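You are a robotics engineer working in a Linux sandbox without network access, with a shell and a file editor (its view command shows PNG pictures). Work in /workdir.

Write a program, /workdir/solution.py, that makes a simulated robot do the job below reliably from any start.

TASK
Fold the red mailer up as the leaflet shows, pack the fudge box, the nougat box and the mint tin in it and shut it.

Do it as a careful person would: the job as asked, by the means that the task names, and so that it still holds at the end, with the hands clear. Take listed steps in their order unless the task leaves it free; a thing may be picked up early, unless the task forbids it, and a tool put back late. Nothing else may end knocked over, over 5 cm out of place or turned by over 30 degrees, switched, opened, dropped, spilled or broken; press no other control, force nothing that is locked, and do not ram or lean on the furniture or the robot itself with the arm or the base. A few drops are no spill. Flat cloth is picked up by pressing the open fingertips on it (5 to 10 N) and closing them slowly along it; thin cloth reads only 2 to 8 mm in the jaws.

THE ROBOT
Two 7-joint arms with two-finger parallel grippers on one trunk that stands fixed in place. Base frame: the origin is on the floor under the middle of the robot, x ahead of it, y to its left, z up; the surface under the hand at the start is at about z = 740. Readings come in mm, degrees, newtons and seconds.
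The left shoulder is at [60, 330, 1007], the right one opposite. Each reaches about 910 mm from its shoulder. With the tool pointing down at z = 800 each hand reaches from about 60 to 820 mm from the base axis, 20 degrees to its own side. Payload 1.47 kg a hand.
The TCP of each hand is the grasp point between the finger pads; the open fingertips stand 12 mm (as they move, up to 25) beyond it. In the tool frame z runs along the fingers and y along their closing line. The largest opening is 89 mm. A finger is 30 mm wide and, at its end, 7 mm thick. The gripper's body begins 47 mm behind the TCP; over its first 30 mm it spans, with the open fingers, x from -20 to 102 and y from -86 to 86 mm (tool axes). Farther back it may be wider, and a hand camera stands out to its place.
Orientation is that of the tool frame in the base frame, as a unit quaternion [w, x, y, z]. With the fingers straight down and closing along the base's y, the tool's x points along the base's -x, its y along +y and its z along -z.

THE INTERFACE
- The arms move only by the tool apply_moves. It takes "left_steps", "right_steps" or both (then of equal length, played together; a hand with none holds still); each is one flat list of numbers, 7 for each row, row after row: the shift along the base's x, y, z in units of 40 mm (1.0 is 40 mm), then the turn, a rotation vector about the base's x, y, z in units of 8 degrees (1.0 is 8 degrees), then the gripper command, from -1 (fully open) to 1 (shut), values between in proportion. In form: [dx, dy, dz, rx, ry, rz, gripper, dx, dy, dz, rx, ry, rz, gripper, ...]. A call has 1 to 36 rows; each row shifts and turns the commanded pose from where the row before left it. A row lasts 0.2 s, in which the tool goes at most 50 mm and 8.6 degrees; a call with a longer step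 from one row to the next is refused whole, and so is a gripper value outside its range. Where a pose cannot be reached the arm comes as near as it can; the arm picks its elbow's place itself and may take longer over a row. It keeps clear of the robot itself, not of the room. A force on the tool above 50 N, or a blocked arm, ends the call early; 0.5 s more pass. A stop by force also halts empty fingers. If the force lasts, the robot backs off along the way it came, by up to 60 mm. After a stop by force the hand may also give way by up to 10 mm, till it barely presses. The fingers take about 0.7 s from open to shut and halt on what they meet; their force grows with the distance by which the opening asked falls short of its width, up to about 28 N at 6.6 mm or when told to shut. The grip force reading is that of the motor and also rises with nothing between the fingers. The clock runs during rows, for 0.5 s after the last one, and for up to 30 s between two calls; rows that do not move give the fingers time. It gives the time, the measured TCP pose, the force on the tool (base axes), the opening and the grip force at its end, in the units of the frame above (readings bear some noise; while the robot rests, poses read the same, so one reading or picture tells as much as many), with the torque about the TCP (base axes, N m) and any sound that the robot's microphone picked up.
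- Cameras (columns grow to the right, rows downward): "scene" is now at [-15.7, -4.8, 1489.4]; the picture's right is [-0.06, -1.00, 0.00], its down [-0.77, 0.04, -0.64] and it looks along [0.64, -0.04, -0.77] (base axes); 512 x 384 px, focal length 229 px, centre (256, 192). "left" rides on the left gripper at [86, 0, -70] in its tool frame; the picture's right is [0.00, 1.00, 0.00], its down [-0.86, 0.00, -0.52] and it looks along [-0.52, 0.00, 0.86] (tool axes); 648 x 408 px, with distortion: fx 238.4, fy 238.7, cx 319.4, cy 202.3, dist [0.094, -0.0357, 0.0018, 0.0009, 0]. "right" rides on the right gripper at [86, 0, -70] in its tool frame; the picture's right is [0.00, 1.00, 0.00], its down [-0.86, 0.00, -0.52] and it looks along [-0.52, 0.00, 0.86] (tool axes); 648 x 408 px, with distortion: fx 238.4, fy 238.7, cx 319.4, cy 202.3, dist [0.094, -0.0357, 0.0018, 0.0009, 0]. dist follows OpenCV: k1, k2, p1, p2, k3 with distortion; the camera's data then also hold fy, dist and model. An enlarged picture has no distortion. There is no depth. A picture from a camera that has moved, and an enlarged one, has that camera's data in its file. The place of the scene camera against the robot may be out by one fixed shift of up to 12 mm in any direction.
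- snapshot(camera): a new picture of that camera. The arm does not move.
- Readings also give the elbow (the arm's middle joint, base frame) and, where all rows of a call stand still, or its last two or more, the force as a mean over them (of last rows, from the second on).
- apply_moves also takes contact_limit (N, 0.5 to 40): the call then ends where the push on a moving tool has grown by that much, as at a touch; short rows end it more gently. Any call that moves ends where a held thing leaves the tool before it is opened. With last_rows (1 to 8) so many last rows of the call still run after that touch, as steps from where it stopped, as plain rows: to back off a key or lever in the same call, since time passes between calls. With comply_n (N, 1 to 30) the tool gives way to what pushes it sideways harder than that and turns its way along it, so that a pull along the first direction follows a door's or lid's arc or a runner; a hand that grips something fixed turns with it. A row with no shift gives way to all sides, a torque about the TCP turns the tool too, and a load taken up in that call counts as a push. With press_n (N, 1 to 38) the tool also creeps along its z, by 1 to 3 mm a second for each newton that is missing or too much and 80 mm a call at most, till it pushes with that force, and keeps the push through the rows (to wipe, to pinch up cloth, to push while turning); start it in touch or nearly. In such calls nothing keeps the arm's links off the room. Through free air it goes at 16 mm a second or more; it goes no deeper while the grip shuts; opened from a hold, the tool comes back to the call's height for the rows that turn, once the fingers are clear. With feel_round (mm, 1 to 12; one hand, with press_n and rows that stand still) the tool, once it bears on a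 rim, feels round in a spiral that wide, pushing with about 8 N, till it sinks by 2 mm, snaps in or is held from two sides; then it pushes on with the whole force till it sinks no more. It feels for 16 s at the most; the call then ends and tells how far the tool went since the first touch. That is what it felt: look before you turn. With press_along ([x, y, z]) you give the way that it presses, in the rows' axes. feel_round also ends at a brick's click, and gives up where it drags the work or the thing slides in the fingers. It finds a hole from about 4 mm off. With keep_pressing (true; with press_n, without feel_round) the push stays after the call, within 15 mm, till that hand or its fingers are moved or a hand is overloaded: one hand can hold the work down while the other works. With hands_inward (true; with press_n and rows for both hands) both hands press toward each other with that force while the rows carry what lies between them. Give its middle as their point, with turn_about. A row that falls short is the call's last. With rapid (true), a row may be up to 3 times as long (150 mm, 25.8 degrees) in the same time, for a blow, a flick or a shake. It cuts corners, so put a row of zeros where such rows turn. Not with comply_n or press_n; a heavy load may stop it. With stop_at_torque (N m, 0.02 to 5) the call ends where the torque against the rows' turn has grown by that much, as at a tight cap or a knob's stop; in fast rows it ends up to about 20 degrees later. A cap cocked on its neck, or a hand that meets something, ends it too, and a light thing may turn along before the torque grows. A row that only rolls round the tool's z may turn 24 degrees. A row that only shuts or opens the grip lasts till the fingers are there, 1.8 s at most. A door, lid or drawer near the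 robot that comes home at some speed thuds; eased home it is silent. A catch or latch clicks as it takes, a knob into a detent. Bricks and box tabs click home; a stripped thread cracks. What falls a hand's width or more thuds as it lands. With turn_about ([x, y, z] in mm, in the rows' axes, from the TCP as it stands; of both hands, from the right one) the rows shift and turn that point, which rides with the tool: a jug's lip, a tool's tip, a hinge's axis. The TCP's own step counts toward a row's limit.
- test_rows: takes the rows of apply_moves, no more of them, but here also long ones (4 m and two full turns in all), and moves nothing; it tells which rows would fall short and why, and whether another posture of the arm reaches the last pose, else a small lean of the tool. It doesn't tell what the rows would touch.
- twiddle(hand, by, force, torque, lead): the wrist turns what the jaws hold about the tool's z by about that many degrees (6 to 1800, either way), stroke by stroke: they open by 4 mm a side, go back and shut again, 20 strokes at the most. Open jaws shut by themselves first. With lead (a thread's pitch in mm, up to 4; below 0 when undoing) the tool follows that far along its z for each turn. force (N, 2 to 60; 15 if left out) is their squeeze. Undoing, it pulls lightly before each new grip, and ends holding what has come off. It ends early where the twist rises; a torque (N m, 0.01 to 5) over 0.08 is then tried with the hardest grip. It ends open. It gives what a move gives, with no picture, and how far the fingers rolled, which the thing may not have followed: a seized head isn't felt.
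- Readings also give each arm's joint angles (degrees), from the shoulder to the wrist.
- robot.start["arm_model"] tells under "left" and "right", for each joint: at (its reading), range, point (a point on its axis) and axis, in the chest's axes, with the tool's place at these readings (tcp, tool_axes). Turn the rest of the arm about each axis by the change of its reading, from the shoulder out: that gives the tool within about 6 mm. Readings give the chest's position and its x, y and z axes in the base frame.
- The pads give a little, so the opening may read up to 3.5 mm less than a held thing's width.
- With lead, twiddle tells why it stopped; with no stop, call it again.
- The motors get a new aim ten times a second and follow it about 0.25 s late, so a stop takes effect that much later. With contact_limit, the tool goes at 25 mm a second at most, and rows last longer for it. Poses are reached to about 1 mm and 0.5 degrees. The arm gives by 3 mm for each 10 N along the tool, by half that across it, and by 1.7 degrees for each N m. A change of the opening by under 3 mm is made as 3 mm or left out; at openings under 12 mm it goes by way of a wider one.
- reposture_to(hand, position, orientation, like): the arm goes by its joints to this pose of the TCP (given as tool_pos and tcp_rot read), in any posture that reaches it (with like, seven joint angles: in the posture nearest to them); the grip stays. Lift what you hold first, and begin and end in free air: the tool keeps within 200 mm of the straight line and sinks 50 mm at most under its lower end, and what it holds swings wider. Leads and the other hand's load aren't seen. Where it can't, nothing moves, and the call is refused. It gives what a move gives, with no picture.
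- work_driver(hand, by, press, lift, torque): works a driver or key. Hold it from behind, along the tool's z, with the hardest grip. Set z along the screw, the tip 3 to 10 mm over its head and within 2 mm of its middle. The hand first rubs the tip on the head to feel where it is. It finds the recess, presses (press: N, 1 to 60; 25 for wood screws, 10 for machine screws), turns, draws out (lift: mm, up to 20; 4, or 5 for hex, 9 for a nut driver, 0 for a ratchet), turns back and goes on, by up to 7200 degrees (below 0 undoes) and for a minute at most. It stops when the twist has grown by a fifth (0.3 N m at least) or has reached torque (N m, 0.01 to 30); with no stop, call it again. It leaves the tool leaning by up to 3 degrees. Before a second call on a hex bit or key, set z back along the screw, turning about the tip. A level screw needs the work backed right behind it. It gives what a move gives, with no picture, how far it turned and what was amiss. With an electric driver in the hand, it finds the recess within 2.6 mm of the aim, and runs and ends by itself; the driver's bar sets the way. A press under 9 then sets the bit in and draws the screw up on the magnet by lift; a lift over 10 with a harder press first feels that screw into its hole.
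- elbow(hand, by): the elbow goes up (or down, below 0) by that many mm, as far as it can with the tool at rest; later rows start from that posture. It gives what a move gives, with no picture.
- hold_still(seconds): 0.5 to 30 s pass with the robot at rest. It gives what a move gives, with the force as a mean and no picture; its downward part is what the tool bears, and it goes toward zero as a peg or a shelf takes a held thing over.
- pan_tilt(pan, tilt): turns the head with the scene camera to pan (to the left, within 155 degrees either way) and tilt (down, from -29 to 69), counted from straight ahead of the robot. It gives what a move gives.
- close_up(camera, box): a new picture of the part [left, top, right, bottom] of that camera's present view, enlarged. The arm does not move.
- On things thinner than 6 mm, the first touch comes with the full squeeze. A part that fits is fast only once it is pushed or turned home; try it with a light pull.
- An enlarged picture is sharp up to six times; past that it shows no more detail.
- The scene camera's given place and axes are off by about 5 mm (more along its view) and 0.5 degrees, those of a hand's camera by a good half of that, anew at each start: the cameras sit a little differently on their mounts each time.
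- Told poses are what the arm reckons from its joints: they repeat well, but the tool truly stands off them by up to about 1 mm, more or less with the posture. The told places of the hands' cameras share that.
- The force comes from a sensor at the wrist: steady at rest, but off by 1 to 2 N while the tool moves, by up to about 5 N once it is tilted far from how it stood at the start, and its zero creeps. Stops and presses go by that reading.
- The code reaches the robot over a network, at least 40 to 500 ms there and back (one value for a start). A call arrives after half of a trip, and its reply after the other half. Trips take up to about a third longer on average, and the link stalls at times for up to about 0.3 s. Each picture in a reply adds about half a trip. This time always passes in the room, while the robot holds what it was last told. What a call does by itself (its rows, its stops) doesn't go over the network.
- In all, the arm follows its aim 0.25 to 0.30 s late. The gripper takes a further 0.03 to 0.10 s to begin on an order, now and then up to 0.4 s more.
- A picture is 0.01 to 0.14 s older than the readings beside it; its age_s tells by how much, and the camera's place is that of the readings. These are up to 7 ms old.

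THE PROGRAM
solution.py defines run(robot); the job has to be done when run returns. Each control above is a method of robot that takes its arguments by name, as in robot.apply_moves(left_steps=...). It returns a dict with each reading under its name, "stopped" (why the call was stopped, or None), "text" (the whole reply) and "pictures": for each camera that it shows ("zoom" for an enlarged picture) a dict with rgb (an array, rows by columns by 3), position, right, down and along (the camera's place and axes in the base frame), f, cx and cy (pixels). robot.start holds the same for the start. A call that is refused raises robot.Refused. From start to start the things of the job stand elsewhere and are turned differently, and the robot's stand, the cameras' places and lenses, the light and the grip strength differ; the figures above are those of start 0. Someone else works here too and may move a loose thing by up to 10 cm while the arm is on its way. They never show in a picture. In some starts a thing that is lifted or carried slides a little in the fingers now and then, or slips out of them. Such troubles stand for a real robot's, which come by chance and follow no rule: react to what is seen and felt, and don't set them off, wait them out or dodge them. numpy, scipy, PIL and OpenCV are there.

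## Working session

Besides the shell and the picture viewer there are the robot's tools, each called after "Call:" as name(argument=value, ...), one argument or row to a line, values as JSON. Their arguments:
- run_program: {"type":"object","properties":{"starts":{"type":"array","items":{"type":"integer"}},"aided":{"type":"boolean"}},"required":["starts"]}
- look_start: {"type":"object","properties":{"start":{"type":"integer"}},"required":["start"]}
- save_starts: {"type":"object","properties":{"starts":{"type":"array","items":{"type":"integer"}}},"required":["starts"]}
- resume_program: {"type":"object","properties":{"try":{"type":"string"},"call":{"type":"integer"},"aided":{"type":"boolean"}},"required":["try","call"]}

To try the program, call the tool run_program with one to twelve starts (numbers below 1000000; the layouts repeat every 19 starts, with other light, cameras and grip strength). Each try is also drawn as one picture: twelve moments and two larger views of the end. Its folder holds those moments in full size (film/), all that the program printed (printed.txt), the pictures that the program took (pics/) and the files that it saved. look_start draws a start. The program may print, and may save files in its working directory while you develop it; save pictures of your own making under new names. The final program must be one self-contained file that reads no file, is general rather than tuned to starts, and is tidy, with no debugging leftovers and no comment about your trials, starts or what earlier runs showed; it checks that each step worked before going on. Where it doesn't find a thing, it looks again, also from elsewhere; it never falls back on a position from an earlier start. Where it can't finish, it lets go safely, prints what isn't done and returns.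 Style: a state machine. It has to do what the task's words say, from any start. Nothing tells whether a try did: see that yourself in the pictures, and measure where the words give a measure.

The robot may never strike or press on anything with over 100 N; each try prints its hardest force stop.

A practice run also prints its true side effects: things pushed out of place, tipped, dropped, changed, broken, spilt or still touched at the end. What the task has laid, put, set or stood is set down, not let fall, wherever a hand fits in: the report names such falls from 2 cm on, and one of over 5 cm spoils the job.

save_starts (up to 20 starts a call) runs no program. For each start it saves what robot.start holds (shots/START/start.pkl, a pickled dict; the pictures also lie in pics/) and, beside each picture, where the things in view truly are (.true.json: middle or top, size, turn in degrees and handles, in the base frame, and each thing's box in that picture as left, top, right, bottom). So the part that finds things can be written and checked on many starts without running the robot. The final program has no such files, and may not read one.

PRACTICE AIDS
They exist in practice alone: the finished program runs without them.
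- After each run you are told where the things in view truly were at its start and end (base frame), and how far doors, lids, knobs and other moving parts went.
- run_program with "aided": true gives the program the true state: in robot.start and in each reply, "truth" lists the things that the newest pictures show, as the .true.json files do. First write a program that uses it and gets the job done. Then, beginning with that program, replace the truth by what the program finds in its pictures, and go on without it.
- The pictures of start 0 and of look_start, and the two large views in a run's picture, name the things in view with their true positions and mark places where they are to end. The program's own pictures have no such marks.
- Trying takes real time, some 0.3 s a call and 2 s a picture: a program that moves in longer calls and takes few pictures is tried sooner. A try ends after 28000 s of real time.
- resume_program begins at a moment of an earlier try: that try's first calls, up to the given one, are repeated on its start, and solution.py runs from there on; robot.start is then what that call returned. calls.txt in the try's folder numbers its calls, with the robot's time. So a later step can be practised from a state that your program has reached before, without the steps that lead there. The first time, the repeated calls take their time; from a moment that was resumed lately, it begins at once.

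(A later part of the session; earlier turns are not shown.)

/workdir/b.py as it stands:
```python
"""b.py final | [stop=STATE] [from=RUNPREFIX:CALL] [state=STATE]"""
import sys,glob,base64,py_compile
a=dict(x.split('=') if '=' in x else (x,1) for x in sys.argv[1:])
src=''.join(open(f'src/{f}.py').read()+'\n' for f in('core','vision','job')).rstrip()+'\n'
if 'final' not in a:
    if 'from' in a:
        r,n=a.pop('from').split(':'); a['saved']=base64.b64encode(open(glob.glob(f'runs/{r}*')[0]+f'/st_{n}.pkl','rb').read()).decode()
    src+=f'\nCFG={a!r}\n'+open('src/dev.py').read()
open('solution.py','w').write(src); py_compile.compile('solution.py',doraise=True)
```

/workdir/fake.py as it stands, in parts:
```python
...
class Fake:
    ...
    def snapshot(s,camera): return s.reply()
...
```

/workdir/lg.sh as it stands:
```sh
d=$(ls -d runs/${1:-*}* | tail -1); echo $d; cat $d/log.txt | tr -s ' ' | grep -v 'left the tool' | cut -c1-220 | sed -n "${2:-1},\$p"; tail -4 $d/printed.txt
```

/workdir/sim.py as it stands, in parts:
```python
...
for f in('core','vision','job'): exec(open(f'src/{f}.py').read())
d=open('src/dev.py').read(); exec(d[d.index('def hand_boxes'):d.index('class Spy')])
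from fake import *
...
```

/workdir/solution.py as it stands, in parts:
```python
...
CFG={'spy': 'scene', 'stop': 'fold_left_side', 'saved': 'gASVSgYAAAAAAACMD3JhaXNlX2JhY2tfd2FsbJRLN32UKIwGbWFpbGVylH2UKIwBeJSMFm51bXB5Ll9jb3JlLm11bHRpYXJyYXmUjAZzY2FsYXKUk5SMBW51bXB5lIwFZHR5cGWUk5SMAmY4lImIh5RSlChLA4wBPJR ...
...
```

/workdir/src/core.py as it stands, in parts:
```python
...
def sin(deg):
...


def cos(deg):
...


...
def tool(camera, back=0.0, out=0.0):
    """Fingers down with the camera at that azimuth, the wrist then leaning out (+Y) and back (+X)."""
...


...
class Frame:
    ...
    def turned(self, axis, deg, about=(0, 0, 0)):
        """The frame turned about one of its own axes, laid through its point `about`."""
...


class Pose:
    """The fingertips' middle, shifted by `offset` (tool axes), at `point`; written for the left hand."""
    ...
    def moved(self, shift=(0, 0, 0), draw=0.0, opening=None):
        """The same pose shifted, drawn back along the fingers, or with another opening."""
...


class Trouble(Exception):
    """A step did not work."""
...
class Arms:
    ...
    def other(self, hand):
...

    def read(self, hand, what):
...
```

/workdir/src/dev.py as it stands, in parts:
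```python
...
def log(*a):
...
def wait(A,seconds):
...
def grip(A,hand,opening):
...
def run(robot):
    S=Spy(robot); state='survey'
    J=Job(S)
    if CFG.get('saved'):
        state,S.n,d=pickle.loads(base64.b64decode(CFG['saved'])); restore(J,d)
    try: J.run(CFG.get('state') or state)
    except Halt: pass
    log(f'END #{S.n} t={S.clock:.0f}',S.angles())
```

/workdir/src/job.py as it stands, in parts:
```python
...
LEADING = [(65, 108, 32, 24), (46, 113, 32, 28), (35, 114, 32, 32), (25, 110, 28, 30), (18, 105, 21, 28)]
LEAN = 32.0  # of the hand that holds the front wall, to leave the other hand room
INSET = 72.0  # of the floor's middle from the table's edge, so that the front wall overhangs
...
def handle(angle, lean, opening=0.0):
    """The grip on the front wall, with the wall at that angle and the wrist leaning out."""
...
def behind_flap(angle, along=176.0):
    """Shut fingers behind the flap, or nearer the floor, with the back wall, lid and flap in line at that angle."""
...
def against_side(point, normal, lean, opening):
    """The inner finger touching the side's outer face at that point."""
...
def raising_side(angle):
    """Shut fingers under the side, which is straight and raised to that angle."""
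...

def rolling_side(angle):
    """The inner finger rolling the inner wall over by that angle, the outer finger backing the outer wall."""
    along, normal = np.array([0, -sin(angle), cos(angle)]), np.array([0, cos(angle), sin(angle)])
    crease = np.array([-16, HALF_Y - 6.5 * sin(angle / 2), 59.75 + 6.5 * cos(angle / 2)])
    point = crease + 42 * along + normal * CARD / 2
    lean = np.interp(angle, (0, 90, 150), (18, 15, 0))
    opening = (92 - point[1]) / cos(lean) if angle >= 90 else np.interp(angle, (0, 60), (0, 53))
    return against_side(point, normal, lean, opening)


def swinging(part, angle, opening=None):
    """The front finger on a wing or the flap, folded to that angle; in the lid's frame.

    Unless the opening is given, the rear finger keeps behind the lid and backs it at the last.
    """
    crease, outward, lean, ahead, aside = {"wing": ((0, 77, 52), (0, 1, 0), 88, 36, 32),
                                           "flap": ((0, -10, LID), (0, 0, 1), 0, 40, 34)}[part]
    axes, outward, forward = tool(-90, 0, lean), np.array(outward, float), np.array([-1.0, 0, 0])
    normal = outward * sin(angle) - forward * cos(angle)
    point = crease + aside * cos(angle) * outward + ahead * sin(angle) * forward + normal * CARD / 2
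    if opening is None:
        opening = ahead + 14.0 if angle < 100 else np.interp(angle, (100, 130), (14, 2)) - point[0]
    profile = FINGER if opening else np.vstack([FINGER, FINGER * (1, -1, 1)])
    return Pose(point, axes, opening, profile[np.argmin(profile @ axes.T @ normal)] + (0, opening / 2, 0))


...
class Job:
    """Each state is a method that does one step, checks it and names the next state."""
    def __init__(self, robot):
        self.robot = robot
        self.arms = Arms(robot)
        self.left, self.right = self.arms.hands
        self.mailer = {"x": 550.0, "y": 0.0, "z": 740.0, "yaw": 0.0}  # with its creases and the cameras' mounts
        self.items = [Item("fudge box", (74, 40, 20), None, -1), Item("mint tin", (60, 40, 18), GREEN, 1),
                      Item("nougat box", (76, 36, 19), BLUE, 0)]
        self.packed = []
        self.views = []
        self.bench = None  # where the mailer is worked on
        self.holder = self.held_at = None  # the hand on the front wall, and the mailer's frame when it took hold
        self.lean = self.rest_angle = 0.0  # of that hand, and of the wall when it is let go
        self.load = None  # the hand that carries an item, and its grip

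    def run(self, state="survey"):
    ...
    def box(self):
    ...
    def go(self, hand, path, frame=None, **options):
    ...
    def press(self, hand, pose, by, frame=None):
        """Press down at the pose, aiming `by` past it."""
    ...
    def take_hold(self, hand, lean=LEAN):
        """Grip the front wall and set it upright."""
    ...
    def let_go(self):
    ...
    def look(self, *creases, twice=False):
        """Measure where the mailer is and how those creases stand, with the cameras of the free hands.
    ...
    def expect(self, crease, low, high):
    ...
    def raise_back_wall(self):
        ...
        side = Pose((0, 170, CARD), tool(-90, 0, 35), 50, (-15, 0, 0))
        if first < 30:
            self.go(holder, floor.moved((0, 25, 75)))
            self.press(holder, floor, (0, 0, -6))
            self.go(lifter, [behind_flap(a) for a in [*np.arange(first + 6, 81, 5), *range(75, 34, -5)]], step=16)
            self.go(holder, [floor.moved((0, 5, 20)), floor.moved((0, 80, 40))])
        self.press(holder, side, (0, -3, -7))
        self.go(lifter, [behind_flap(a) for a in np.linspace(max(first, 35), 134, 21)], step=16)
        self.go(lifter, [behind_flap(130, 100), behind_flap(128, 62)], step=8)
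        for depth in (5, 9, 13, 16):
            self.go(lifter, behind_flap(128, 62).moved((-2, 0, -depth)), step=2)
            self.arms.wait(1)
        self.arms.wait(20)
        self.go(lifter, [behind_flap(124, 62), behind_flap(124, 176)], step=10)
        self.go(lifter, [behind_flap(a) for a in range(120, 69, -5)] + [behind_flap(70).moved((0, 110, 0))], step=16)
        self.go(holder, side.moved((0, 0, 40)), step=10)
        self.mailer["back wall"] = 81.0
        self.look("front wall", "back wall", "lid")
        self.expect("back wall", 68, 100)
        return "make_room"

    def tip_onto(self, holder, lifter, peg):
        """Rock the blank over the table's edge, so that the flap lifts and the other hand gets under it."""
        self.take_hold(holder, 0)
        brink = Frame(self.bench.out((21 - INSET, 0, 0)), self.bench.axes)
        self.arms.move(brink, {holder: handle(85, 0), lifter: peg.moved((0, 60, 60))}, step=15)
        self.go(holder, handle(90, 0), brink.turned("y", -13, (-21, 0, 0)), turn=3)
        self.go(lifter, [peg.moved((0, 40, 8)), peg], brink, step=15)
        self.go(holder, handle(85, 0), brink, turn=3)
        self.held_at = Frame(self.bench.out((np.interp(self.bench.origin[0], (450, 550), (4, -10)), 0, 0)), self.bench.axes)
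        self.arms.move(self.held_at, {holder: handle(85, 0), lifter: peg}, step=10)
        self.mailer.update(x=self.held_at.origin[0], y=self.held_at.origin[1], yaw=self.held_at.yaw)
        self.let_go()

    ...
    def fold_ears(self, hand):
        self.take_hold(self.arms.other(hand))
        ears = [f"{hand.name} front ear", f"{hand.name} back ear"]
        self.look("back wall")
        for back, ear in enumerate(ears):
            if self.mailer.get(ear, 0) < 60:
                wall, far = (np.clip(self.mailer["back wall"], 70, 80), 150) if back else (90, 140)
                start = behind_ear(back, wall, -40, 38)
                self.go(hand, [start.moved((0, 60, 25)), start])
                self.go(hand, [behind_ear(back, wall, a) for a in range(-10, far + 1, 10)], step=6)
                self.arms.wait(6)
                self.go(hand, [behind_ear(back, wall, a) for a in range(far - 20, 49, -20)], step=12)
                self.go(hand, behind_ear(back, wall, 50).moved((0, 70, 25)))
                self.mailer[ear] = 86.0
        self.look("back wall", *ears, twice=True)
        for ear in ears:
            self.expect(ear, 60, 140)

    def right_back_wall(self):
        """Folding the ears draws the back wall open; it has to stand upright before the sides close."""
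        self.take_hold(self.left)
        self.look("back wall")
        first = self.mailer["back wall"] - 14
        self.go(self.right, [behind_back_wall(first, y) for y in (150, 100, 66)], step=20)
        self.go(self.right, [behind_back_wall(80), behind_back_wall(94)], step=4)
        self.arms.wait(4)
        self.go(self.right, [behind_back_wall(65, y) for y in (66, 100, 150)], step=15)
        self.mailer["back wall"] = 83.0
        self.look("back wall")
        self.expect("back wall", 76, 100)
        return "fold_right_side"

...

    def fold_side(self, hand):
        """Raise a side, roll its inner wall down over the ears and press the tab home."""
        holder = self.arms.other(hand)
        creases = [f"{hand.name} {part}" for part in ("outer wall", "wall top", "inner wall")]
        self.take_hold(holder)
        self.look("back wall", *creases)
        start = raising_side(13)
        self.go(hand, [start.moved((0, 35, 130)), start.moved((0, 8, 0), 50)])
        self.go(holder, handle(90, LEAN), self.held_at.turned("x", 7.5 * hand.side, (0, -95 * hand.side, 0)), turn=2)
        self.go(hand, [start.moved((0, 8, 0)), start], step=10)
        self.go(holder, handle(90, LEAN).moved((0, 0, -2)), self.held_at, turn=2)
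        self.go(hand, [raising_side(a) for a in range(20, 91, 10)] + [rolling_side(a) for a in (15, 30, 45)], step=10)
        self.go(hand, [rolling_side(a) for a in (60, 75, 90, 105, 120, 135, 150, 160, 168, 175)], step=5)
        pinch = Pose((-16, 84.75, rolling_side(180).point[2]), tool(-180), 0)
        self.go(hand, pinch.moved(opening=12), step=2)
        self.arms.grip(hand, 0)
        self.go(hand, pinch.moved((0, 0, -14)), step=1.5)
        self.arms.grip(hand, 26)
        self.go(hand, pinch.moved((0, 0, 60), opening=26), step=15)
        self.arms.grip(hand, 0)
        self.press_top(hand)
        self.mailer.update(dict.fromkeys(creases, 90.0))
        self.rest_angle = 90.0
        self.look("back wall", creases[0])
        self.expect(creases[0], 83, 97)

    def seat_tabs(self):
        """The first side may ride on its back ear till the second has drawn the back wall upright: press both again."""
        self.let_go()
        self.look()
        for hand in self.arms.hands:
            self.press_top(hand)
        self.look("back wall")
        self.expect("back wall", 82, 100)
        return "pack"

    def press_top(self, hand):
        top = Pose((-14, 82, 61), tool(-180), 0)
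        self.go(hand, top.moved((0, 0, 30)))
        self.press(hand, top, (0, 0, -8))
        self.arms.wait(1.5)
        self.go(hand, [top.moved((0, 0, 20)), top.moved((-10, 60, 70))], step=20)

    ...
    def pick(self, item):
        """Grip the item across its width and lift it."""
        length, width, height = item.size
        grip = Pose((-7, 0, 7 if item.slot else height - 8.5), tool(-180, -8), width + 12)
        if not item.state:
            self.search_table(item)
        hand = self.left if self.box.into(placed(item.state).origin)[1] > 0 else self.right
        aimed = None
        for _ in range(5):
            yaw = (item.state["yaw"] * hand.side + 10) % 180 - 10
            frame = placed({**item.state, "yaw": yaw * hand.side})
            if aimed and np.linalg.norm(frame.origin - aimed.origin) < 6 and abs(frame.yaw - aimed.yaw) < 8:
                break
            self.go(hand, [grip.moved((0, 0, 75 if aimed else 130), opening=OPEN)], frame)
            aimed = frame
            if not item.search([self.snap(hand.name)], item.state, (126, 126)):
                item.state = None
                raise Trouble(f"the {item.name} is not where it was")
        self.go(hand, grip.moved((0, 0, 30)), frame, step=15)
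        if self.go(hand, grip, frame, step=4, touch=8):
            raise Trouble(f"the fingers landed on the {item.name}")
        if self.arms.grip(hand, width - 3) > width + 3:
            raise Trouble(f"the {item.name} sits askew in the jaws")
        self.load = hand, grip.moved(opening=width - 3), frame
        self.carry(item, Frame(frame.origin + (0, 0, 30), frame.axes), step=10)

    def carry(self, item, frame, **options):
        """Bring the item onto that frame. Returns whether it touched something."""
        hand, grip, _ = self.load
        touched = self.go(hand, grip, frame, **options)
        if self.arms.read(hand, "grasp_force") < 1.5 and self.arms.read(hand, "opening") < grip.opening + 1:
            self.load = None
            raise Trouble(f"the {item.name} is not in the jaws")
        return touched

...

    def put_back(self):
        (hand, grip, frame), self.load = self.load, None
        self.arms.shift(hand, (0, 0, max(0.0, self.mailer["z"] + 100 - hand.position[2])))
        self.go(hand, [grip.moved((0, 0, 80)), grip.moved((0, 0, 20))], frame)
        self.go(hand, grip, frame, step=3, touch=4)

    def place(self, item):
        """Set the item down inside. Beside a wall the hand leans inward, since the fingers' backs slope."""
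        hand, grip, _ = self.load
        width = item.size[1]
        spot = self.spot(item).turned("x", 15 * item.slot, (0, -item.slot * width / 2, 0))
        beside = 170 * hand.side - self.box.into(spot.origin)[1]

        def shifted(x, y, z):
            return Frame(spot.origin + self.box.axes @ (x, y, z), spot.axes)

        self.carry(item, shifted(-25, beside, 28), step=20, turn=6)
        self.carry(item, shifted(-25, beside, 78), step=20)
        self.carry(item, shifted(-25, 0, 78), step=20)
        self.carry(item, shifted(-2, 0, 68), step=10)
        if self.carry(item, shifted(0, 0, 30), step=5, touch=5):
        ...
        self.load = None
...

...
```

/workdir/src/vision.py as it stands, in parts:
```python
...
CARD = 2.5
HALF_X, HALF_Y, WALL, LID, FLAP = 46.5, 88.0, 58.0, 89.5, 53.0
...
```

```bash
cd /workdir
python3 - <<'E'
import re
s=open('src/job.py').read()
old=s[s.index('def rolling_side(angle):'):s.index('def swinging(')]
new='''def rolling_side(top, inner, reach):
    """The inner finger `reach` along the inner wall, with the two creases at these angles; the outer finger
    backs the outer wall."""
    angle = top + inner
    along, normal = np.array([0, -sin(angle), cos(angle)]), np.array([0, cos(angle), sin(angle)])
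    crease = np.array([-16, HALF_Y - 6.5 * sin(top), 59.75 + 6.5 * cos(top)])
    point = crease + reach * along + normal * CARD / 2
    lean = np.interp(angle, (0, 60, 100), (18, 15, 0))
    return against_side(point, normal, lean, (92 - point[1]) / cos(lean) if angle > 60 else 0)


'''
s=s.replace(old,new)
old=s[s.index('        self.go(hand, [raising_side(a) for a in range(20, 91, 10)]'):s.index('        self.go(hand, pinch.moved(opening=12), step=2)')]
new='''        self.go(hand, [raising_side(a) for a in range(20, 91, 10)] + [rolling_side(*at) for at in ROLL[:3]], step=10)
        for at in ROLL[3:]:
            self.go(hand, rolling_side(*at), step=4)
            self.arms.wait(0.5)
        pinch = Pose((-16, 84.75, 18), tool(-180), 0)
'''
s=s.replace(old,new)
s=s.replace('''LEAN = 32.0 ''','''# A side's way over: the angles of its two upper creases, and the finger's distance from the second.
ROLL = [(8, 7, 42), (20, 15, 30), (35, 25, 20), (50, 30, 14), (70, 30, 9), (90, 32, 7), (108, 35, 7), (95, 45, 42),
        (95, 60, 42), (85, 80, 42), (80, 95, 42)]
LEAN = 32.0 ''')
s=s.replace("for depth in (5, 9, 13, 16):","for depth in (13, 19, 24, 29):")
s=s.replace("self.go(lifter, behind_flap(128, 62).moved((-2, 0, -depth)), step=2)","self.go(lifter, behind_flap(128, 62).moved((-depth / 4, 0, -depth)), step=3)")
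s=s.replace("        self.arms.wait(20)\n","        self.arms.wait(10)\n")
open('src/job.py','w').write(s)
E
cat > /tmp/p.py <<'E'
exec(''.join(open(f'/workdir/src/{f}.py').read()+'\n' for f in('core','vision','job')))
np.set_printoptions(suppress=True,precision=1)
for at in ROLL:
    p=rolling_side(*at); mid=p.point-p.axes@p.offset
    print(at,p.point,round(p.opening,1),p.offset,'inner',mid-p.axes[:,1]*p.opening/2,'outer',mid+p.axes[:,1]*p.opening/2)
for a,al in ((128,62),):
    p=behind_flap(a,al); print(p.point,p.axes)
    for d in (13,19,24,29):
        q=p.point+(-d/4,0,-d); print(d,q,180-np.degrees(np.arctan2(q[2]-1.25,46.5-q[0]))+np.degrees(9/np.hypot(q[2]-1.25,46.5-q[0])),np.hypot(q[2]-1.25,46.5-q[0]))
E
python3 /tmp/p.py
```

```text
(8, 7, 42) [-16.   77.4 107.1] 0 [  0.  -13.   -8.5] inner [-16.   87.3  95.1] outer [-16.   87.3  95.1]
(20, 15, 30) [-16.   69.6  91.1] 0 [ 0. -4.  0.] inner [-16.   73.4  90. ] outer [-16.   73.4  90. ]
(35, 25, 20) [-16.   67.6  76.2] 0 [ 0. -4.  0.] inner [-16.   71.4  75.1] outer [-16.   71.4  75.1]
(50, 30, 14) [-16.   69.5  67.6] 22.7 [  0.  -15.4   0. ] inner [-16.   73.4  67.1] outer [-16.   96.   64.1]
(70, 30, 9) [-16.   72.8  61.6] 19.2 [ 0.  -9.6  0. ] inner [-16.   72.8  61.6] outer [-16.   92.   61.6]
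(90, 32, 7) [-16.   74.9  57.1] 17.1 [ 0.  -8.5  0. ] inner [-16.   74.9  57.1] outer [-16.   92.   57.1]
(108, 35, 7) [-16.   76.6  52.9] 15.4 [ 0.  -7.7  0. ] inner [-16.   76.6  52.9] outer [-16.   92.   52.9]
(95, 45, 42) [-16.   53.6  27.8] 38.4 [  0.  -19.2   0. ] inner [-16.   53.6  27.8] outer [-16.   92.   27.8]
(95, 60, 42) [-16.   62.6  21.6] 29.4 [  0.  -14.7   0. ] inner [-16.   62.6  21.6] outer [-16.   92.   21.6]
(85, 80, 42) [-16.   69.4  20.1] 22.6 [  0.  -11.3   0. ] inner [-16.   69.4  20.1] outer [-16.   92.   20.1]
(80, 95, 42) [-16.   76.7  19.1] 15.3 [ 0.  -7.7  0. ] inner [-16.   76.7  19.1] outer [-16.   92.   19.1]
[15.4 52.  55.6] [[-0.2 -0.9 -0.4]
 [-0.4  0.4 -0.8]
 [ 0.9  0.  -0.4]]
13 [12.2 52.  42.6] 139.25561442657573 53.77952515065569
19 [10.7 52.  36.6] 145.5852954027001 50.36568901022427
24 [ 9.4 52.  31.6] 151.40975808748135 47.946441121093386
29 [ 8.2 52.  26.6] 157.6855909855724 45.979830392056954
```

```bash
cd /workdir && sed -i 's/for depth in (13, 19, 24, 29):/for depth in (13, 19, 23, 26):/' src/job.py && grep -n "for depth" -A4 src/job.py && python3 b.py from=044_start5:55 spy=scene stop=fold_left_side && echo built
```

```text
374:        for depth in (13, 19, 23, 26):
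375-            self.go(lifter, behind_flap(128, 62).moved((-depth / 4, 0, -depth)), step=3)
376-            self.arms.wait(1)
377-        self.arms.wait(10)
378-        self.go(lifter, [behind_flap(124, 62), behind_flap(124, 176)], step=10)
built
```

Call:
resume_program(
  try="044_start5",
  call=55,
  aided=true,
)

```text
start 5: the program ran to its end; ended at 624 s after 343 calls; force stops 0; side effects: none; picture: runs/046_start5/film.png
truly, at the start (base frame, mm): red mailer middle [591.0, -35.0, 741.0], turned -94.0 degrees; fudge box middle [580.0, -343.0, 750.0], turned -88.0 degrees; red mailer inside top [595.0, -35.0, 743.0], turned -94.0 degrees; nougat box middle [678.0, 312.0, 749.0], turned -101.0 degrees; mint tin middle [700.0, -335.0, 749.0], turned -85.0 degrees; red mailer left front ear middle [525.0, 76.0, 741.0], turned to -0.0 degrees (shut 90.0, open 0.0); red mailer left inner wall middle [605.0, 146.0, 741.0], turned to -0.0 degrees (shut 90.0, open 0.0); red mailer left wall top middle [603.0, 115.0, 741.0], turned to -0.0 degrees (shut 90.0, open 0.0); red mailer left outer wall middle [600.0, 82.0, 741.0], turned to -0.0 degrees (shut 90.0, open 0.0); red mailer right front ear middle [509.0, -134.0, 741.0], turned to -0.0 degrees (shut 90.0, open 0.0); red mailer front wall middle [516.0, -29.0, 741.0], turned to 0.0 degrees (shut 90.0, open 0.0); red mailer right inner wall middle [577.0, -216.0, 741.0], turned to -0.0 degrees (shut 90.0, open 0.0); red mailer right wall top middle [579.0, -184.0, 741.0], turned to -0.0 degrees (shut 90.0, open 0.0); red mailer right outer wall middle [582.0, -152.0, 741.0], turned to -0.0 degrees (shut 90.0, open 0.0); red mailer left back ear middle [673.0, 64.0, 741.0],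 turned to 0.0 degrees (shut 90.0, open 0.0); red mailer right back ear middle [656.0, -145.0, 741.0], turned to 0.0 degrees (shut 90.0, open 0.0)
truly, at the end (base frame, mm): red mailer middle [533.0, 3.0, 741.0], turned -91.0 degrees; fudge box middle [580.0, -343.0, 750.0], turned -88.0 degrees; red mailer inside top [537.0, 3.0, 743.0], turned -91.0 degrees; nougat box middle [678.0, 312.0, 749.0], turned -101.0 degrees; mint tin middle [700.0, -335.0, 749.0], turned -85.0 degrees; red mailer tuck flap middle [604.0, 2.0, 913.0], turned to 1.1 degrees (shut 90.0, open 0.0); red mailer right lid wing middle [593.0, -96.0, 843.0], turned to 0.2 degrees (shut 90.0, open 0.0); red mailer lid middle [595.0, 2.0, 843.0], turned to 0.6 degrees (shut 90.0, open 0.0); red mailer left lid wing middle [596.0, 100.0, 843.0], turned to 0.0 degrees (shut 90.0, open 0.0); red mailer right inner wall middle [532.0, -130.0, 785.0], turned to 53.3 degrees (shut 90.0, open 0.0); red mailer right front ear middle [498.0, -89.0, 772.0], turned to 68.7 degrees (shut 90.0, open 0.0); red mailer left front ear middle [501.0, 88.0, 773.0], turned to 89.0 degrees (shut 90.0, open 0.0); red mailer right back ear middle [563.0, -84.0, 772.0], turned to 84.2 degrees (shut 90.0, open 0.0); red mailer front wall middle [481.0, 3.0, 770.0], turned to 77.8 degrees (shut 90.0, open 0.0); red mailer back wall middle [584.0, 2.0, 770.0], turned to 81.4 degrees (shut 90.0, open 0.0); red mailer left back ear middle [565.0, 89.0, 772.0], turned to 86.0 degrees (shut 90.0, open 0.0)
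truly, parts that move: red mailer left front ear turns from 90 (shut) to 0 (open) degrees: -0 at the start, -0.2 to 151.3 on the way, 89 at the end; red mailer left inner wall turns from 90 (shut) to 0 (open) degrees: -0 at the start, -0 to 0.5 on the way, 0.5 at the end; red mailer left wall top turns from 90 (shut) to 0 (open) degrees: -0 at the start, -0.3 to 1.7 on the way, 0.9 at the end; red mailer left outer wall turns from 90 (shut) to 0 (open) degrees: -0 at the start, -0 to 6.6 on the way, 0.6 at the end; red mailer right front ear turns from 90 (shut) to 0 (open) degrees: -0 at the start, -0.2 to 147.3 on the way, 68.7 at the end; red mailer front wall turns from 90 (shut) to 0 (open) degrees: 0 at the start, 0 to 93.2 on the way, 77.8 at the end; red mailer right inner wall turns from 90 (shut) to 0 (open) degrees: -0 at the start, -0.1 to 98.3 on the way, 53.3 at the end; red mailer right wall top turns from 90 (shut) to 0 (open) degrees: -0 at the start, -0 to 98.5 on the way, 54.9 at the end
raise back wall: the back wall stands at 0 degrees
fold right side: the right outer wall stands at 49 degrees
fold right side: the fingers met nothing to press on
fold right side: the fingers met nothing to press on
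Not done: fold right side and all that follows. The mailer is not shut.
```

```bash
cd /workdir && bash lg.sh 046_start5 | cut -c1-190 | head -75
```

```text
runs/046_start5
== #55 raise_back_wall t=0
#58 look (545,-1,-0.7) sh=0.95 err(-0.7,0.0,0.3) fw=78/79 bw=0 | 0.4s
#61 look (545,-1,-0.8) sh=0.95 err(-0.6,0.0,0.2) fw=78/79 | 0.3s
#65 grip left 0 2.9 25.0 [0.3 0.3 0.1] bw=0 fw=78 lbe=0 lfe=-0 liw=-0 low=0 lwt=0 rfe=-0 riw=-0 row=0 rwt=0
#74 grip left 36 36.0 0.1 [-0.1 0.3 -0.3] bw=0 fw=79 lbe=0 lfe=-0 low=0 lwt=0 lid=0 rbe=0 rfe=-0 rlw=0 tf=0
#78 press left [-3.7 2.7 12.2] z 0.7
#82 press left [-3.3 4.5 16.8] z 0.9
#87 held [-3.2 4.1 16.5] [ 0.6 -0.1 -0.1] 51.1 0.0 fw=79 lbe=0 lfe=-0 liw=0 low=-0 lwt=-0 rbe=0 rfe=-0 riw=-0 row=0 rwt=0
#90 held [-3.1 4.1 16.4] [ 0.2 -0.1 0. ] 51.1 0.0 bw=0 fw=79 lbe=0 lfe=-0 liw=0 low=-0 lwt=-0 rbe=0 rfe=-0 riw=-0 row=0 rwt=0
#93 held [-3. 4.1 16.4] [ 0.3 0.1 -0.1] 51.1 0.0 bw=0 fw=79 lbe=0 lfe=-0 liw=0 low=-0 lwt=-0 rbe=0 rfe=-0 riw=-0 row=0 rwt=0
#96 held [-3.1 3.9 16.4] [ 0.6 0.2 -0.2] 51.1 0.0 bw=0 fw=79 lbe=0 lfe=-0 liw=0 low=-0 lwt=-0 rbe=0 rfe=-0 riw=-0 row=0 rwt=0
#98 held [-2.9 3.9 16.4] [ 0.6 0.1 -0.1] 51.1 0.0 bw=0 fw=79 lbe=0 lfe=-0 liw=0 low=-0 lwt=-0 rbe=0 rfe=-0 riw=-0 row=0 rwt=0
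#105 look (534,7,5.3) sh=0.94 err(-1.1,0.5,0.3) fw=78/79 bw=0 lid=0 | 0.6s
#105 FAIL Trouble('the back wall stands at 0 degrees')
== #107 raise_back_wall t=205
#110 look (534,7,5.3) sh=0.94 err(-1.0,0.7,0.3) fw=78/79 bw=0 | 0.3s
#113 look (534,7,5.3) sh=0.94 err(-1.1,0.6,0.3) fw=79/79 | 0.2s
#117 grip left 0 2.9 25.0 [-0.2 0.4 0. ] bw=-0 fw=79 lbe=0 lfe=-0 liw=0 low=0 lwt=-0 rbe=0 rfe=-0 riw=-0 row=0 rwt=0
#126 grip left 36 36.0 0.1 [-0.1 -0.1 -0.1] bw=2 fw=79 lbe=0 lfe=-0 liw=0 low=0 lwt=-0 lid=1 rbe=0 rfe=-0 rlw=0 tf=0
#130 press left [-3.4 4. 12.9] z 0.9
#134 press left [-4.4 5.6 17.4] z 0.6
#139 held [-4. 5. 16.9] [ 1.5 -0.1 5.5] 52.0 0.0 bw=138 lbe=-4 lfe=-0 liw=0 llw=0 low=0 lwt=-0 rbe=-4 rfe=-0 rlw=0 row=0
#142 held [-3.8 4.9 16.8] [ 2.3 -0.4 8.9] 52.0 0.0 bw=142 lbe=-11 lfe=-0 liw=0 llw=0 low=0 lwt=-0 rbe=-11 rfe=-0 rlw=0 row=0 rwt=-0
#145 held [-3.8 4.9 16.7] [ 1.8 -0.7 11.5] 52.0 0.0 bw=144 lbe=-17 lfe=-0 liw=0 llw=0 low=0 lwt=-0 rbe=-17 rfe=-0 rlw=0 row=0 rwt=-0
#148 held [-3.7 4.8 16.6] [ 1. -1.4 13.7] 52.0 0.0 bw=147 lbe=-23 lfe=-0 liw=0 llw=0 low=0 lwt=-0 rbe=-23 rfe=-0 rlw=0 row=0 rwt=-0
#150 held [-3.6 4.8 16.8] [ 1.1 -1.1 12.1] 52.0 0.0 bw=148 lbe=-28 lfe=-0 liw=0 llw=0 low=0 lwt=-0 rbe=-28 rfe=-0 rlw=0 row=0 rwt=-0
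#157 look (529,1,-0.2) sh=0.85 err(-0.7,0.5,-0.2) fw=78 bw=88 lid=3 | lbe~0/-13 rbe~0/-13 0.5s
== #157 make_room t=289
== #157 fold_left_ears t=289
#160 look (529,1,-0.2) sh=0.83 err(-0.8,0.5,-0.2) fw=78 | lbe~0/-13 rbe~0/-13 0.2s
#164 grip right 0 2.9 25.1 [0.5 0.1 0.5] bw=88 fw=78 lfe=-0 liw=0 llw=0 lid=1 rbe=-13 rfe=-0 riw=-0 rlw=0 row=0 rwt=-0 tf=1
#167 look (527,1,-1.0) sh=0.73 err(-0.8,0.2,-0.0) bw=86/87 | rbe~0/-13 0.2s
#171 held [1.4 1.9 0. ] [-0.8 -1.4 0.1] 0.0 3.2 bw=86 fw=90 lbe=-13 lfe=151 liw=0 llw=0 low=0 lwt=-0 rbe=-13 rfe=-0 rlw=0 row=0 rwt=-0
#177 held [-1. 0.9 0.4] [0.9 0.2 0.1] 0.0 3.2 bw=73 fw=90 lbe=147 lfe=89 liw=0 llw=0 low=0 lwt=1 rbe=-13 rfe=-0 row=0 rwt=-0
#183 look (528,2,-0.9) sh=0.79 err(-1.3,0.6,0.1) bw=72/74 lfe=86/89 lbe=89/86 | rbe~0/-13 0.5s
== #183 fold_right_ears t=336
#186 grip right 36 36.0 0.1 [ 0.2 0.7 -0.1] bw=74 fw=78 lbe=86 lfe=89 lid=1 rbe=-13 rfe=-0 riw=-0 rlw=0 row=0 rwt=-0
#190 look (528,1,-0.8) sh=0.88 err(-0.7,0.1,0.2) fw=78 | 0.2s
#194 grip left 0 2.9 24.8 [0.1 0.3 0.3] bw=74 fw=78 lbe=86 lfe=89 liw=0 llw=0 low=0 lwt=1 lid=1 rfe=-0 riw=-0 rlw=0 row=0
#197 look (528,1,-0.7) sh=0.76 err(-0.2,0.3,0.3) bw=73/74 | 0.2s
#201 held [-1.1 0.8 0.4] [ 1.8 -0.1 -0.2] 3.2 0.0 bw=74 fw=89 lbe=86 lfe=89 llw=0 low=0 lwt=1 rbe=-13 rfe=146 riw=-0 rlw=0 row=0 rwt=-0
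#207 held [0.4 0.9 0.7] [ 0.3 -0.4 0.1] 3.2 0.0 bw=71 fw=89 lbe=86 lfe=89 low=0 lwt=1 rbe=144 rfe=86 riw=-0 rlw=0 row=0 rwt=-0
#213 look (528,2,-0.6) sh=0.82 err(-1.3,0.7,0.4) bw=70/71 rfe=83/86 rbe=88/84 | 0.4s
== #213 right_back_wall t=388
#215 look (528,2,-0.7) sh=0.84 err(-1.1,0.6,0.3) bw=70/71 | 0.2s
#219 held [-1.2 0.3 -0.5] [2.2 0. 0. ] 3.2 0.0 bw=93 fw=90 lbe=86 lfe=89 llw=0 low=0 lid=1 rbe=84 rfe=86 rlw=0 row=0 rwt=-0
#222 look (528,2,-0.6) sh=0.76 err(-1.0,0.7,0.4) bw=86/88 | 0.2s
== #222 fold_right_side t=405
#224 look (528,1,-0.7) sh=0.80 err(-1.1,0.4,0.3) bw=86/88 row=0 rwt=-1 riw=-0 | 0.5s
#232 held [-0.2 1.9 4. ] [0. 0.7 3.3] 2.9 22.9 bw=86 fw=90 lbe=86 lfe=89 low=1 lid=1 rbe=90 rfe=90 riw=10 rlw=0 row=90 rwt=49
#235 held [0.2 1.7 1.8] [0.6 0.3 3. ] 2.9 18.7 bw=86 fw=90 lbe=86 lfe=89 low=1 lid=1 rbe=90 rfe=90 riw=9 rlw=0 row=90 rwt=66
#238 held [-0.1 0.6 3.6] [0.1 0.5 3.4] 2.9 16.0 bw=86 fw=90 lbe=86 lfe=89 low=1 lid=1 rbe=89 rfe=89 riw=8 rlw=0 row=87 rwt=84
#241 held [0.4 0.1 2.7] [-0.6 0.5 4.6] 2.9 16.0 bw=86 fw=90 lbe=86 lfe=89 low=1 lid=1 rbe=89 rfe=89 riw=8 rlw=0 row=87 rwt=95
#244 held [-0.1 1.1 3.7] [0.2 0.3 7.1] 2.9 41.9 bw=86 fw=90 lbe=86 lfe=89 low=1 lid=1 rbe=89 rfe=89 riw=34 rlw=0 row=89 rwt=98
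#247 held [1.2 0.9 2. ] [-2.8 0. 16.4] 2.9 36.0 bw=86 fw=90 lbe=86 lfe=89 low=1 lid=1 rbe=89 rfe=89 riw=62 rlw=0 row=89 rwt=98
#250 held [1.2 0.2 1.8] [-2.2 3.7 16.7] 2.9 36.0 bw=86 fw=90 lbe=86 lfe=89 low=1 lid=1 rbe=89 rfe=89 riw=62 rlw=0 row=89 rwt=98
#253 held [ 1.2 -1. 2.8] [-0.1 9.9 16.2] 2.9 35.6 bw=86 fw=90 lbe=86 lfe=89 low=1 lid=1 rbe=89 rfe=89 riw=62 rlw=0 row=89 rwt=98
#256 grip right 0 35.6 21.8 [-0.6 9.5 18.1] bw=86 fw=90 lbe=86 lfe=89 low=1 lid=1 rbe=89 rfe=89 riw=62 rlw=0 row=89 rwt=98
#259 grip right 26 44.8 19.7 [0.3 2. 0. ] bw=86 fw=90 lbe=86 lfe=89 low=1 lwt=1 rbe=89 rfe=89 riw=62 rlw=0 row=89 rwt=98
#263 grip right 0 0.0 22.5 [0.2 0.2 0. ] bw=86 fw=90 lbe=86 lfe=89 low=1 rbe=84 rfe=86 riw=37 rlw=0 row=52 rwt=64
#266 press right [-4.7 1.3 16.9] z 0.7
#268 held [ 1.2 1.4 -3. ] [-4.1 -0.2 16.5] 2.9 0.0 fw=90 lbe=86 lfe=89 low=1 lid=1 rbe=95 rfe=88 riw=50 rlw=0 row=53 rwt=68
#271 look (530,5,-0.4) sh=0.68 err(-0.3,3.5,0.6) bw=84/86 row=49 | rwt~90/58 riw~90/35 0.3s
#271 FAIL Trouble('the right outer wall stands at 49 degrees')
#275 grip left 36 36.0 0.0 [ 0.2 0.2 -0.1] bw=85 fw=79 lbe=86 lfe=89 liw=0 llw=0 low=1 lwt=1 lid=1 rbe=84 rfe=86 riw=35
== #277 fold_right_side t=474
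#280 look (529,2,-0.9) sh=0.73 err(-1.7,0.2,0.1) fw=80 | rwt~90/58 riw~90/35 0.2s
#284 grip left 0 2.9 25.1 [ 0.2 0.4 -0.1] bw=85 fw=79 lbe=86 lfe=89 liw=0 llw=0 low=1 lwt=1 lid=1 rfe=86 riw=35 rwt=58
#287 look (530,4,-0.8) sh=0.68 err(-0.8,1.9,0.2) bw=83/85 row=49 rwt=57/58 riw=90/35 | 0.5s
#295 held [0.7 1. 3.2] [0.1 0.6 0.9] 2.9 22.9 bw=84 fw=90 lbe=86 lfe=89 low=1 lid=1 rbe=84 rfe=86 riw=42 rlw=0 row=21 rwt=72
#298 held [ 1. -0.9 5.1] [-0.7 0.7 0.7] 2.9 18.7 bw=84 fw=89 lbe=86 lfe=89 low=1 lid=1 rbe=84 rfe=86 riw=43 rlw=0 row=24 rwt=74
#301 held [ 1.4 -1.1 6.1] [0. 1. 0.9] 2.9 18.7 bw=84 fw=89 lbe=86 lfe=89 low=1 lid=1 rbe=84 rfe=86 riw=45 rlw=0 row=20 rwt=77
#304 held [ 1.1 -0.7 5.5] [0.5 0.8 0.9] 2.9 15.7 bw=84 fw=89 lbe=86 lfe=89 low=1 lid=1 rbe=84 rfe=87 riw=47 rlw=0 row=17 rwt=80
#307 held [0.4 0.4 5.6] [0.4 2.2 2.4] 2.9 38.3 bw=84 fw=89 lbe=86 lfe=89 low=1 lid=1 rbe=84 rfe=92 riw=60 rlw=0 row=-0 rwt=92
```

```bash
cd /workdir
python3 - <<'E'
s=open('src/job.py').read()
old=s[s.index("# A side's way over"):s.index('LEAN = 32.0')]
new='''# A side's way over: the angles of its two upper creases, and the finger's distance from the second. Pushing near
# them first creases the wall's top, which later keeps the tab down; at the last the finger rises, lest the tab jam.
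BENDING = [(8, 7, 42), (20, 15, 30), (35, 25, 20), (50, 30, 14)]
ROLLING = [(70, 30, 9), (90, 32, 7), (85, 45, 42), (85, 70, 46), (80, 88, 43), (72, 104, 39)]
'''
s=s.replace(old,new)
old=s[s.index('        self.go(lifter, [behind_flap(130, 100), behind_flap(128, 62)], step=8)'):s.index('        self.arms.wait(10)\n')]
new='''        self.go(lifter, behind_flap(130, 100), step=8)
        self.press(lifter, behind_flap(128, 62), (-6.5, 0, -26))
'''
s=s.replace(old,new)
s=s.replace('''        self.mailer["back wall"] = 81.0
''','''        self.mailer.update({"back wall": 87.0, "left back ear": -13.0, "right back ear": -13.0})
''')
s=s.replace('self.expect("back wall", 68, 100)','self.expect("back wall", 76, 105)')
s=s.replace('brink.turned("y", -13, (-21, 0, 0))','brink.turned("y", -19, (-21, 0, 0))')
s=s.replace('np.clip(self.mailer["back wall"], 70, 80)','np.clip(self.mailer["back wall"], 70, 86)')
s=s.replace('self.mailer["back wall"] = 83.0','self.mailer["back wall"] = 87.0')
old=s[s.index('    def fold_side(self, hand):'):s.index('    def seat_tabs(self):')]
new='''    def fold_side(self, hand):
        """Raise a side, roll its inner wall down over the ears and press the tab home."""
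        outer, top, inner = (f"{hand.name} {part}" for part in ("outer wall", "wall top", "inner wall"))
        self.take_hold(self.arms.other(hand))
        self.look("back wall", outer)
        if self.mailer[outer] < 18:
            self.raise_side(hand)
        else:
            self.catch_side(hand, self.mailer[outer])
        self.mailer.update({outer: 48.0, top: 55.0, inner: 55.0})
        for at in ROLLING:
            self.go(hand, rolling_side(*at), step=4)
            self.arms.wait(0.5)
        pinch = Pose((-16, 84.75, 24), tool(-180), 0)
        self.go(hand, pinch.moved(opening=12), step=2)
        self.arms.grip(hand, 0)
        self.go(hand, pinch.moved((0, 0, -10)), step=2)
        self.arms.grip(hand, 26)
        self.go(hand, pinch.moved((0, 0, 60), opening=26), step=15)
        self.mailer.update({outer: 80.0, top: 85.0, inner: 90.0})
        self.rest_angle = 90.0
        self.look("back wall", outer)
        if self.mailer[outer] < 80:
            self.mailer.update({top: 55.0, inner: 55.0})
            self.rest_angle = 80.0
            raise Trouble(f"the {hand.name} side has sprung open")
        self.press_top(hand)
        self.mailer.update(dict.fromkeys((outer, top, inner), 90.0))

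    def raise_side(self, hand):
        """The holder tips the mailer, so that the hand gets under the flat side."""
        start = raising_side(13)
        self.go(hand, [start.moved((0, 35, 130)), start.moved((0, 8, 0), 50)])
        self.go(self.holder, handle(90, LEAN), self.held_at.turned("x", 7.5 * hand.side, (0, -95 * hand.side, 0)), turn=2)
        self.go(hand, [start.moved((0, 8, 0)), start], step=10)
        self.go(self.holder, handle(90, LEAN).moved((0, 0, -2)), self.held_at, turn=2)
        self.go(hand, [raising_side(a) for a in range(20, 91, 10)] + [rolling_side(*at) for at in BENDING], step=8)

    def catch_side(self, hand, angle):
        """Set a side upright that is creased already and leans out at that angle."""
        catch = Pose((-16, 93, 48), tool(-180, 0, 18), 60, (0, 30, 0))
        frames = [self.box.turned("x", (a - 90) * hand.side, (0, HALF_Y * hand.side, CARD / 2))
                  for a in np.linspace(angle, 90, 4)]
        self.go(hand, [catch.moved((0, 10, 40), draw=60), catch.moved((0, 10, 0))], frames[0], step=15)
        for frame in frames:
            self.go(hand, catch, frame, step=8)

'''
s=s.replace(old,new)
s=s.replace('''        """The first side may ride on its back ear till the second has drawn the back wall upright: press both again."""
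        self.let_go()
        self.look()
        for hand in self.arms.hands:
            self.press_top(hand)
        self.look("back wall")
        self.expect("back wall", 82, 100)
''','''        """Check that the walls stand by themselves."""
        self.let_go()
        self.look("front wall", "back wall", "left outer wall", "right outer wall")
''')
s=s.replace('''        self.go(hand, top.moved((0, 0, 30)))
        self.press(hand, top, (0, 0, -8))''','''        self.go(hand, [top.moved((-10, 40, 70)), top.moved((0, 0, 30))])
        self.press(hand, top, (0, 0, -8))''')
open('src/job.py','w').write(s)
E
bash lg.sh 044_start13 | sed -n '/pack/,$p' | head -30; ls runs/044_start13/film; grep -n "^2[3-6][0-9]" runs/044_start13/calls.txt | cut -c1-200 | sed -n 7,32p
```

```text
== #236 pack t=479
#239 look (440,18,-0.8) sh=0.87 err(-0.1,1.0,0.2) bw=88 lid=5 | lfe~84/89 liw~90/85 rfe~84/89 riw~90/85 0.3s
#239 item fudge box False [528.0, -239.0, 750.0]
#241 item fudge box True (527,-239,-83) err(-0.7,-0.0,-0.1) z=750.0 tilt=0
#245 carry right touch False grip 6.9 39.3 tip [ 87.8 248.6 36.8]
#249 carry right touch False grip 7.0 39.3 tip [-7.4 40.3 81.7]
#250 carry right touch True grip 7.6 39.3 tip [-7.6 39.2 64. ]
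#250 FAIL Trouble("the fudge box met the mailer's rim")
== #258 pack t=515
#262 look (434,21,0.6) sh=0.10 err(52.1,-73.6,54.6) bw=133/91 lid=3/4 | lfe~84/89 liw~90/85 0.4s
#262 look (381,95,-53.8) sh=0.93 err(-0.5,0.2,0.2) bw=91/91 lid=4/4 | lfe~84/89 liw~90/85 0.4s
#262 item fudge box False [520.0, -216.0, 750.0]
#264 item fudge box True (520,-215,-71) err(0.2,0.6,-0.5) z=750.0 tilt=0
#266 item fudge box False [578.0, -191.0, 750.0]
#266 FAIL Trouble('the fudge box is not where it was')
== #270 pack t=532
#273 look (382,95,-54.0) sh=0.93 err(-0.4,0.1,0.0) bw=91/91 lid=4/4 | lfe~84/89 liw~90/85 0.4s
#273 item fudge box False [578.0, -191.0, 750.0]
#277 JOINT right [ -89 31 175 170 -100 46 133]
#276 item fudge box False [578.0, -191.0, 750.0]
#278 right hand out of reach, approached as far as the arm can: row 4 (row 4: the arm would meet the robot's body; short by 18.0 mm and 7.0 degrees)
#278 JOINT right [-92 62 154 180 -83 37 73]
#278 FAIL Trouble('a pose is out of reach')
#280 JOINT right [-85 70 156 176 -72 48 64]
== #280 pack t=550
#281 right hand out of reach, approached as far as the arm can: row 2 (row 2: the arm would meet the robot's body; short by 20.0 mm and 4.0 degrees)
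#281 JOINT right [-98 70 152 179 -73 34 53]
#281 FAIL Trouble('a pose is out of reach')
#283 JOINT right [-97 71 153 178 -71 36 52]
== #283 pack t=554
00_0s.png
01_21s.png
02_46s.png
03_72s.png
04_99s.png
05_124s.png
06_171s.png
07_235s.png
08_303s.png
09_377s.png
10_468s.png
11_559s.png
236:236 479.2 s snapshot
237:237 480.3 s apply_moves
238:238 480.4 s snapshot
239:239 480.5 s snapshot
240:240 483.8 s apply_moves
241:241 483.9 s snapshot
242:242 485.9 s apply_moves
243:243 488.2 s apply_moves
244:244 490.0 s apply_moves
245:245 491.4 s apply_moves
246:246 494.9 s apply_moves
247:247 496.2 s apply_moves
248:248 498.2 s apply_moves
249:249 499.5 s apply_moves
250:250 501.3 s apply_moves
251:251 502.2 s apply_moves
252:252 505.5 s apply_moves
253:253 506.5 s apply_moves
254:254 508.0 s apply_moves
255:255 509.6 s apply_moves
256:256 510.7 s apply_moves
257:257 512.5 s apply_moves
258:258 514.8 s apply_moves
259:259 517.5 s apply_moves
260:260 520.0 s reposture_to
261:261 520.1 s snapshot
```

```bash
cd /workdir && python3 - <<'E'
s=open('src/job.py').read()
s=s.replace('''        self.load = None  # the hand that carries an item, and its grip
''','''        self.load = None  # the hand that carries an item, its grip, and the frames that the item has passed
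''')
s=s.replace("self.load = hand, grip.moved(opening=width - 3), frame\n","self.load = hand, grip.moved(opening=width - 3), [frame]\n")
s=s.replace('''        hand, grip, _ = self.load
        touched = self.go(hand, grip, frame, **options)
''','''        hand, grip, trail = self.load
        touched = self.go(hand, grip, frame, **options)
        trail += [] if touched else [frame]
''')
old=s[s.index('    def put_back(self):'):s.index('    def place(self, item):')]
new='''    def put_back(self):
        """Take the item back the way it came."""
        (hand, grip, trail), self.load = self.load, None
        for frame in trail[:0:-1]:
            self.go(hand, grip, frame, step=15, turn=6)
        self.go(hand, grip, trail[0], step=3, touch=4)

'''
s=s.replace(old,new)
open('src/job.py','w').write(s)
d=open('src/dev.py').read()
d=d.replace('''    J=Job(S)
''','''    if CFG.get('peek') and robot.start['clock']>1:
        for c in ('scene','left','right'): S.snapshot(camera=c)
        for t in S.T.values(): log(json.dumps(t))
        log(*[robot.start.get(k) for k in ('right_tool_pos','right_tcp_rot','right_ft_force','left_tool_pos','text')])
        return
    J=Job(S)
''')
open('src/dev.py','w').write(d)
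E
cat sim.py | head -70; python3 b.py final && timeout 560 python3 sim.py 1 2 6 5 8 13 2>&1 | tail -40
```

```text
"""Offline run of the job on the kinematic fake: joint margins, reach, hand gaps."""
import sys,json,glob
for f in('core','vision','job'): exec(open(f'src/{f}.py').read())
d=open('src/dev.py').read(); exec(d[d.index('def hand_boxes'):d.index('class Spy')])
from fake import *
E=[425,265,468,412,375,478,268,388,315,360,420,262,428,378,315,412,320,268,378]
def truth(s):
    T={}
    for f in glob.glob(f'shots/{s}/pics/*.true.json'):
        for t in json.load(open(f))['things']: T[t['name']]=t
    return T
def simulate(s):
    global fit,search_mailer
    F=Fake(s); T=truth(s); m=T['red mailer']; J=Job(F); A=J.arms
    true=dict(x=m['centre'][0],y=m['centre'][1],z=740.,yaw=m['yaw']+90)
    J.snap=lambda c:None
    search_mailer=lambda *a:(dict(true),1); fit=lambda v,sh,t,g,*a:(g,1)
    J.measure=lambda g,cr:({**{c:0. for c in cr},**g},1)
    done=[]; p0=J.place; n0=J.nudge
    J.place=lambda it:(p0(it),done.append(it)); J.nudge=lambda it:(n0(it),done.append(it))
    r0=A.read; A.read=lambda h,w:np.array(25.) if w=='grasp_force' else r0(h,w)
    def isearch(it):
        def f(views,around,reach):
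            t=T[it.name]
            if reach[0]>30: it.state=dict(x=t['centre'][0],y=t['centre'][1],z=740.,yaw=t['yaw']); return True
            if it in done: it.state={**J.mailer,'z':742.5,'x':J.mailer['x']+(3 if done.count(it)>1 else -8),'y':J.mailer['y']+43*it.slot}
            return it in done
        return f
    for it in J.items: it.search=isearch(it)
    def press(hand,pose,by,frame=None): J.go(hand,[pose.moved((0,0,10)),pose.moved(by)],frame,step=5)
    J.press=press
    g0=A.grip
    def grip(h,o): g0(h,o); return max(o,3)
    A.grip=grip
    def feel(hand,frame):
        J.go(A.other(hand),LOOK.moved((50,0,0)),frame)
        p=Pose((-190,100,-14),tool(-90),0); J.go(hand,[p.moved((0,0,100)),p,p.moved((40,0,0)),p.moved((30,0,100))],frame); return np.array([E[s]-frame.origin[0],100,0])
    J.feel_edge=feel
    state='survey'
    while state!='done':
        F.tag=state; nxt=getattr(J,state)()
        if state=='fold_right_side': J.mailer['back wall']=89.
        if state=='fold_left_ears': J.mailer['back wall']=70.
        state=nxt
    return F,J
LO=np.array([-175,-116,-175,40,-175,-95,-175]); HI=np.array([175,118,175,172,175,178,175])
if __name__=='__main__':
  gaps='g' in sys.argv
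  for s in [int(a) for a in sys.argv[1:] if a!='g'] or range(19):
    F,J=simulate(s); out={}
    for k,(tag,tr) in enumerate(F.trace):
        for h,(q,p,R,op,err) in tr.items():
            mg=np.minimum(q-LO,HI-q); o=out.setdefault((tag,h[0]),dict(m=999,e=0,r=999,z=9999,w=999))
            if mg.min()<o['m']: o['m']=mg.min(); o['j']=f'q{mg.argmin()+1}={q[mg.argmin()]:.0f}'
            o['e']=max(o['e'],err); P=F.arm[h].fk(q)[2]
            o['r']=min(o['r'],np.hypot(*(P[4]-P[0])[:2])); o['z']=min(o['z'],P[3][2],P[4][2]); o['w']=min(o['w'],abs(q[5]))
        if gaps and k%4==0:
            g=hand_gap(*[(t[1],t[2],t[3]) for t in tr.values()]); o=out[tag,'l']; o['g']=min(o.get('g',999),g)
    print(s,np.round(J.bench.origin[:2]),f'{F.clock:.0f}s',' | '.join(f"{t} {h} "+' '.join([o['j']]*int(o['m']<6)+[f"ERR{o['e']:.0f}"]*int(o['e']>1)+[f"r{o['r']:.0f}"]*int(o['r']<130)+[f"z{o['z']:.0f}"]*int(o['z']<810)+[f"gap{o.get('g',0):.0f}"]*int(o.get('g',99)<10)) for (t,h),o in out.items() if o['m']<6 or o['e']>1 or o['r']<130 or o['z']<810 or o.get('g',99)<10),flush=True)
1 [337.   0.] 670s find_edge l q4=168 | align l q4=170 | align r q4=170 | raise_front_wall l q3=175 | make_room l q3=175 | pack r q7=-174
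2 [540.   0.] 637s 
6 [340. 107.] 675s find_edge l q4=168 | align l q4=171 | align r q3=175 | raise_back_wall r q3=175 | make_room r q3=172 | pack r q7=-175
5 [550.   0.] 636s raise_back_wall r q4=42
8 [387. -21.] 674s align r q4=166 | raise_front_wall l q3=175 | raise_back_wall l q3=174 | make_room l q3=169
13 [450.  21.] 653s 
```

```bash
cd /workdir && python3 b.py spy=scene peek=1
```

```text
(no output)
```

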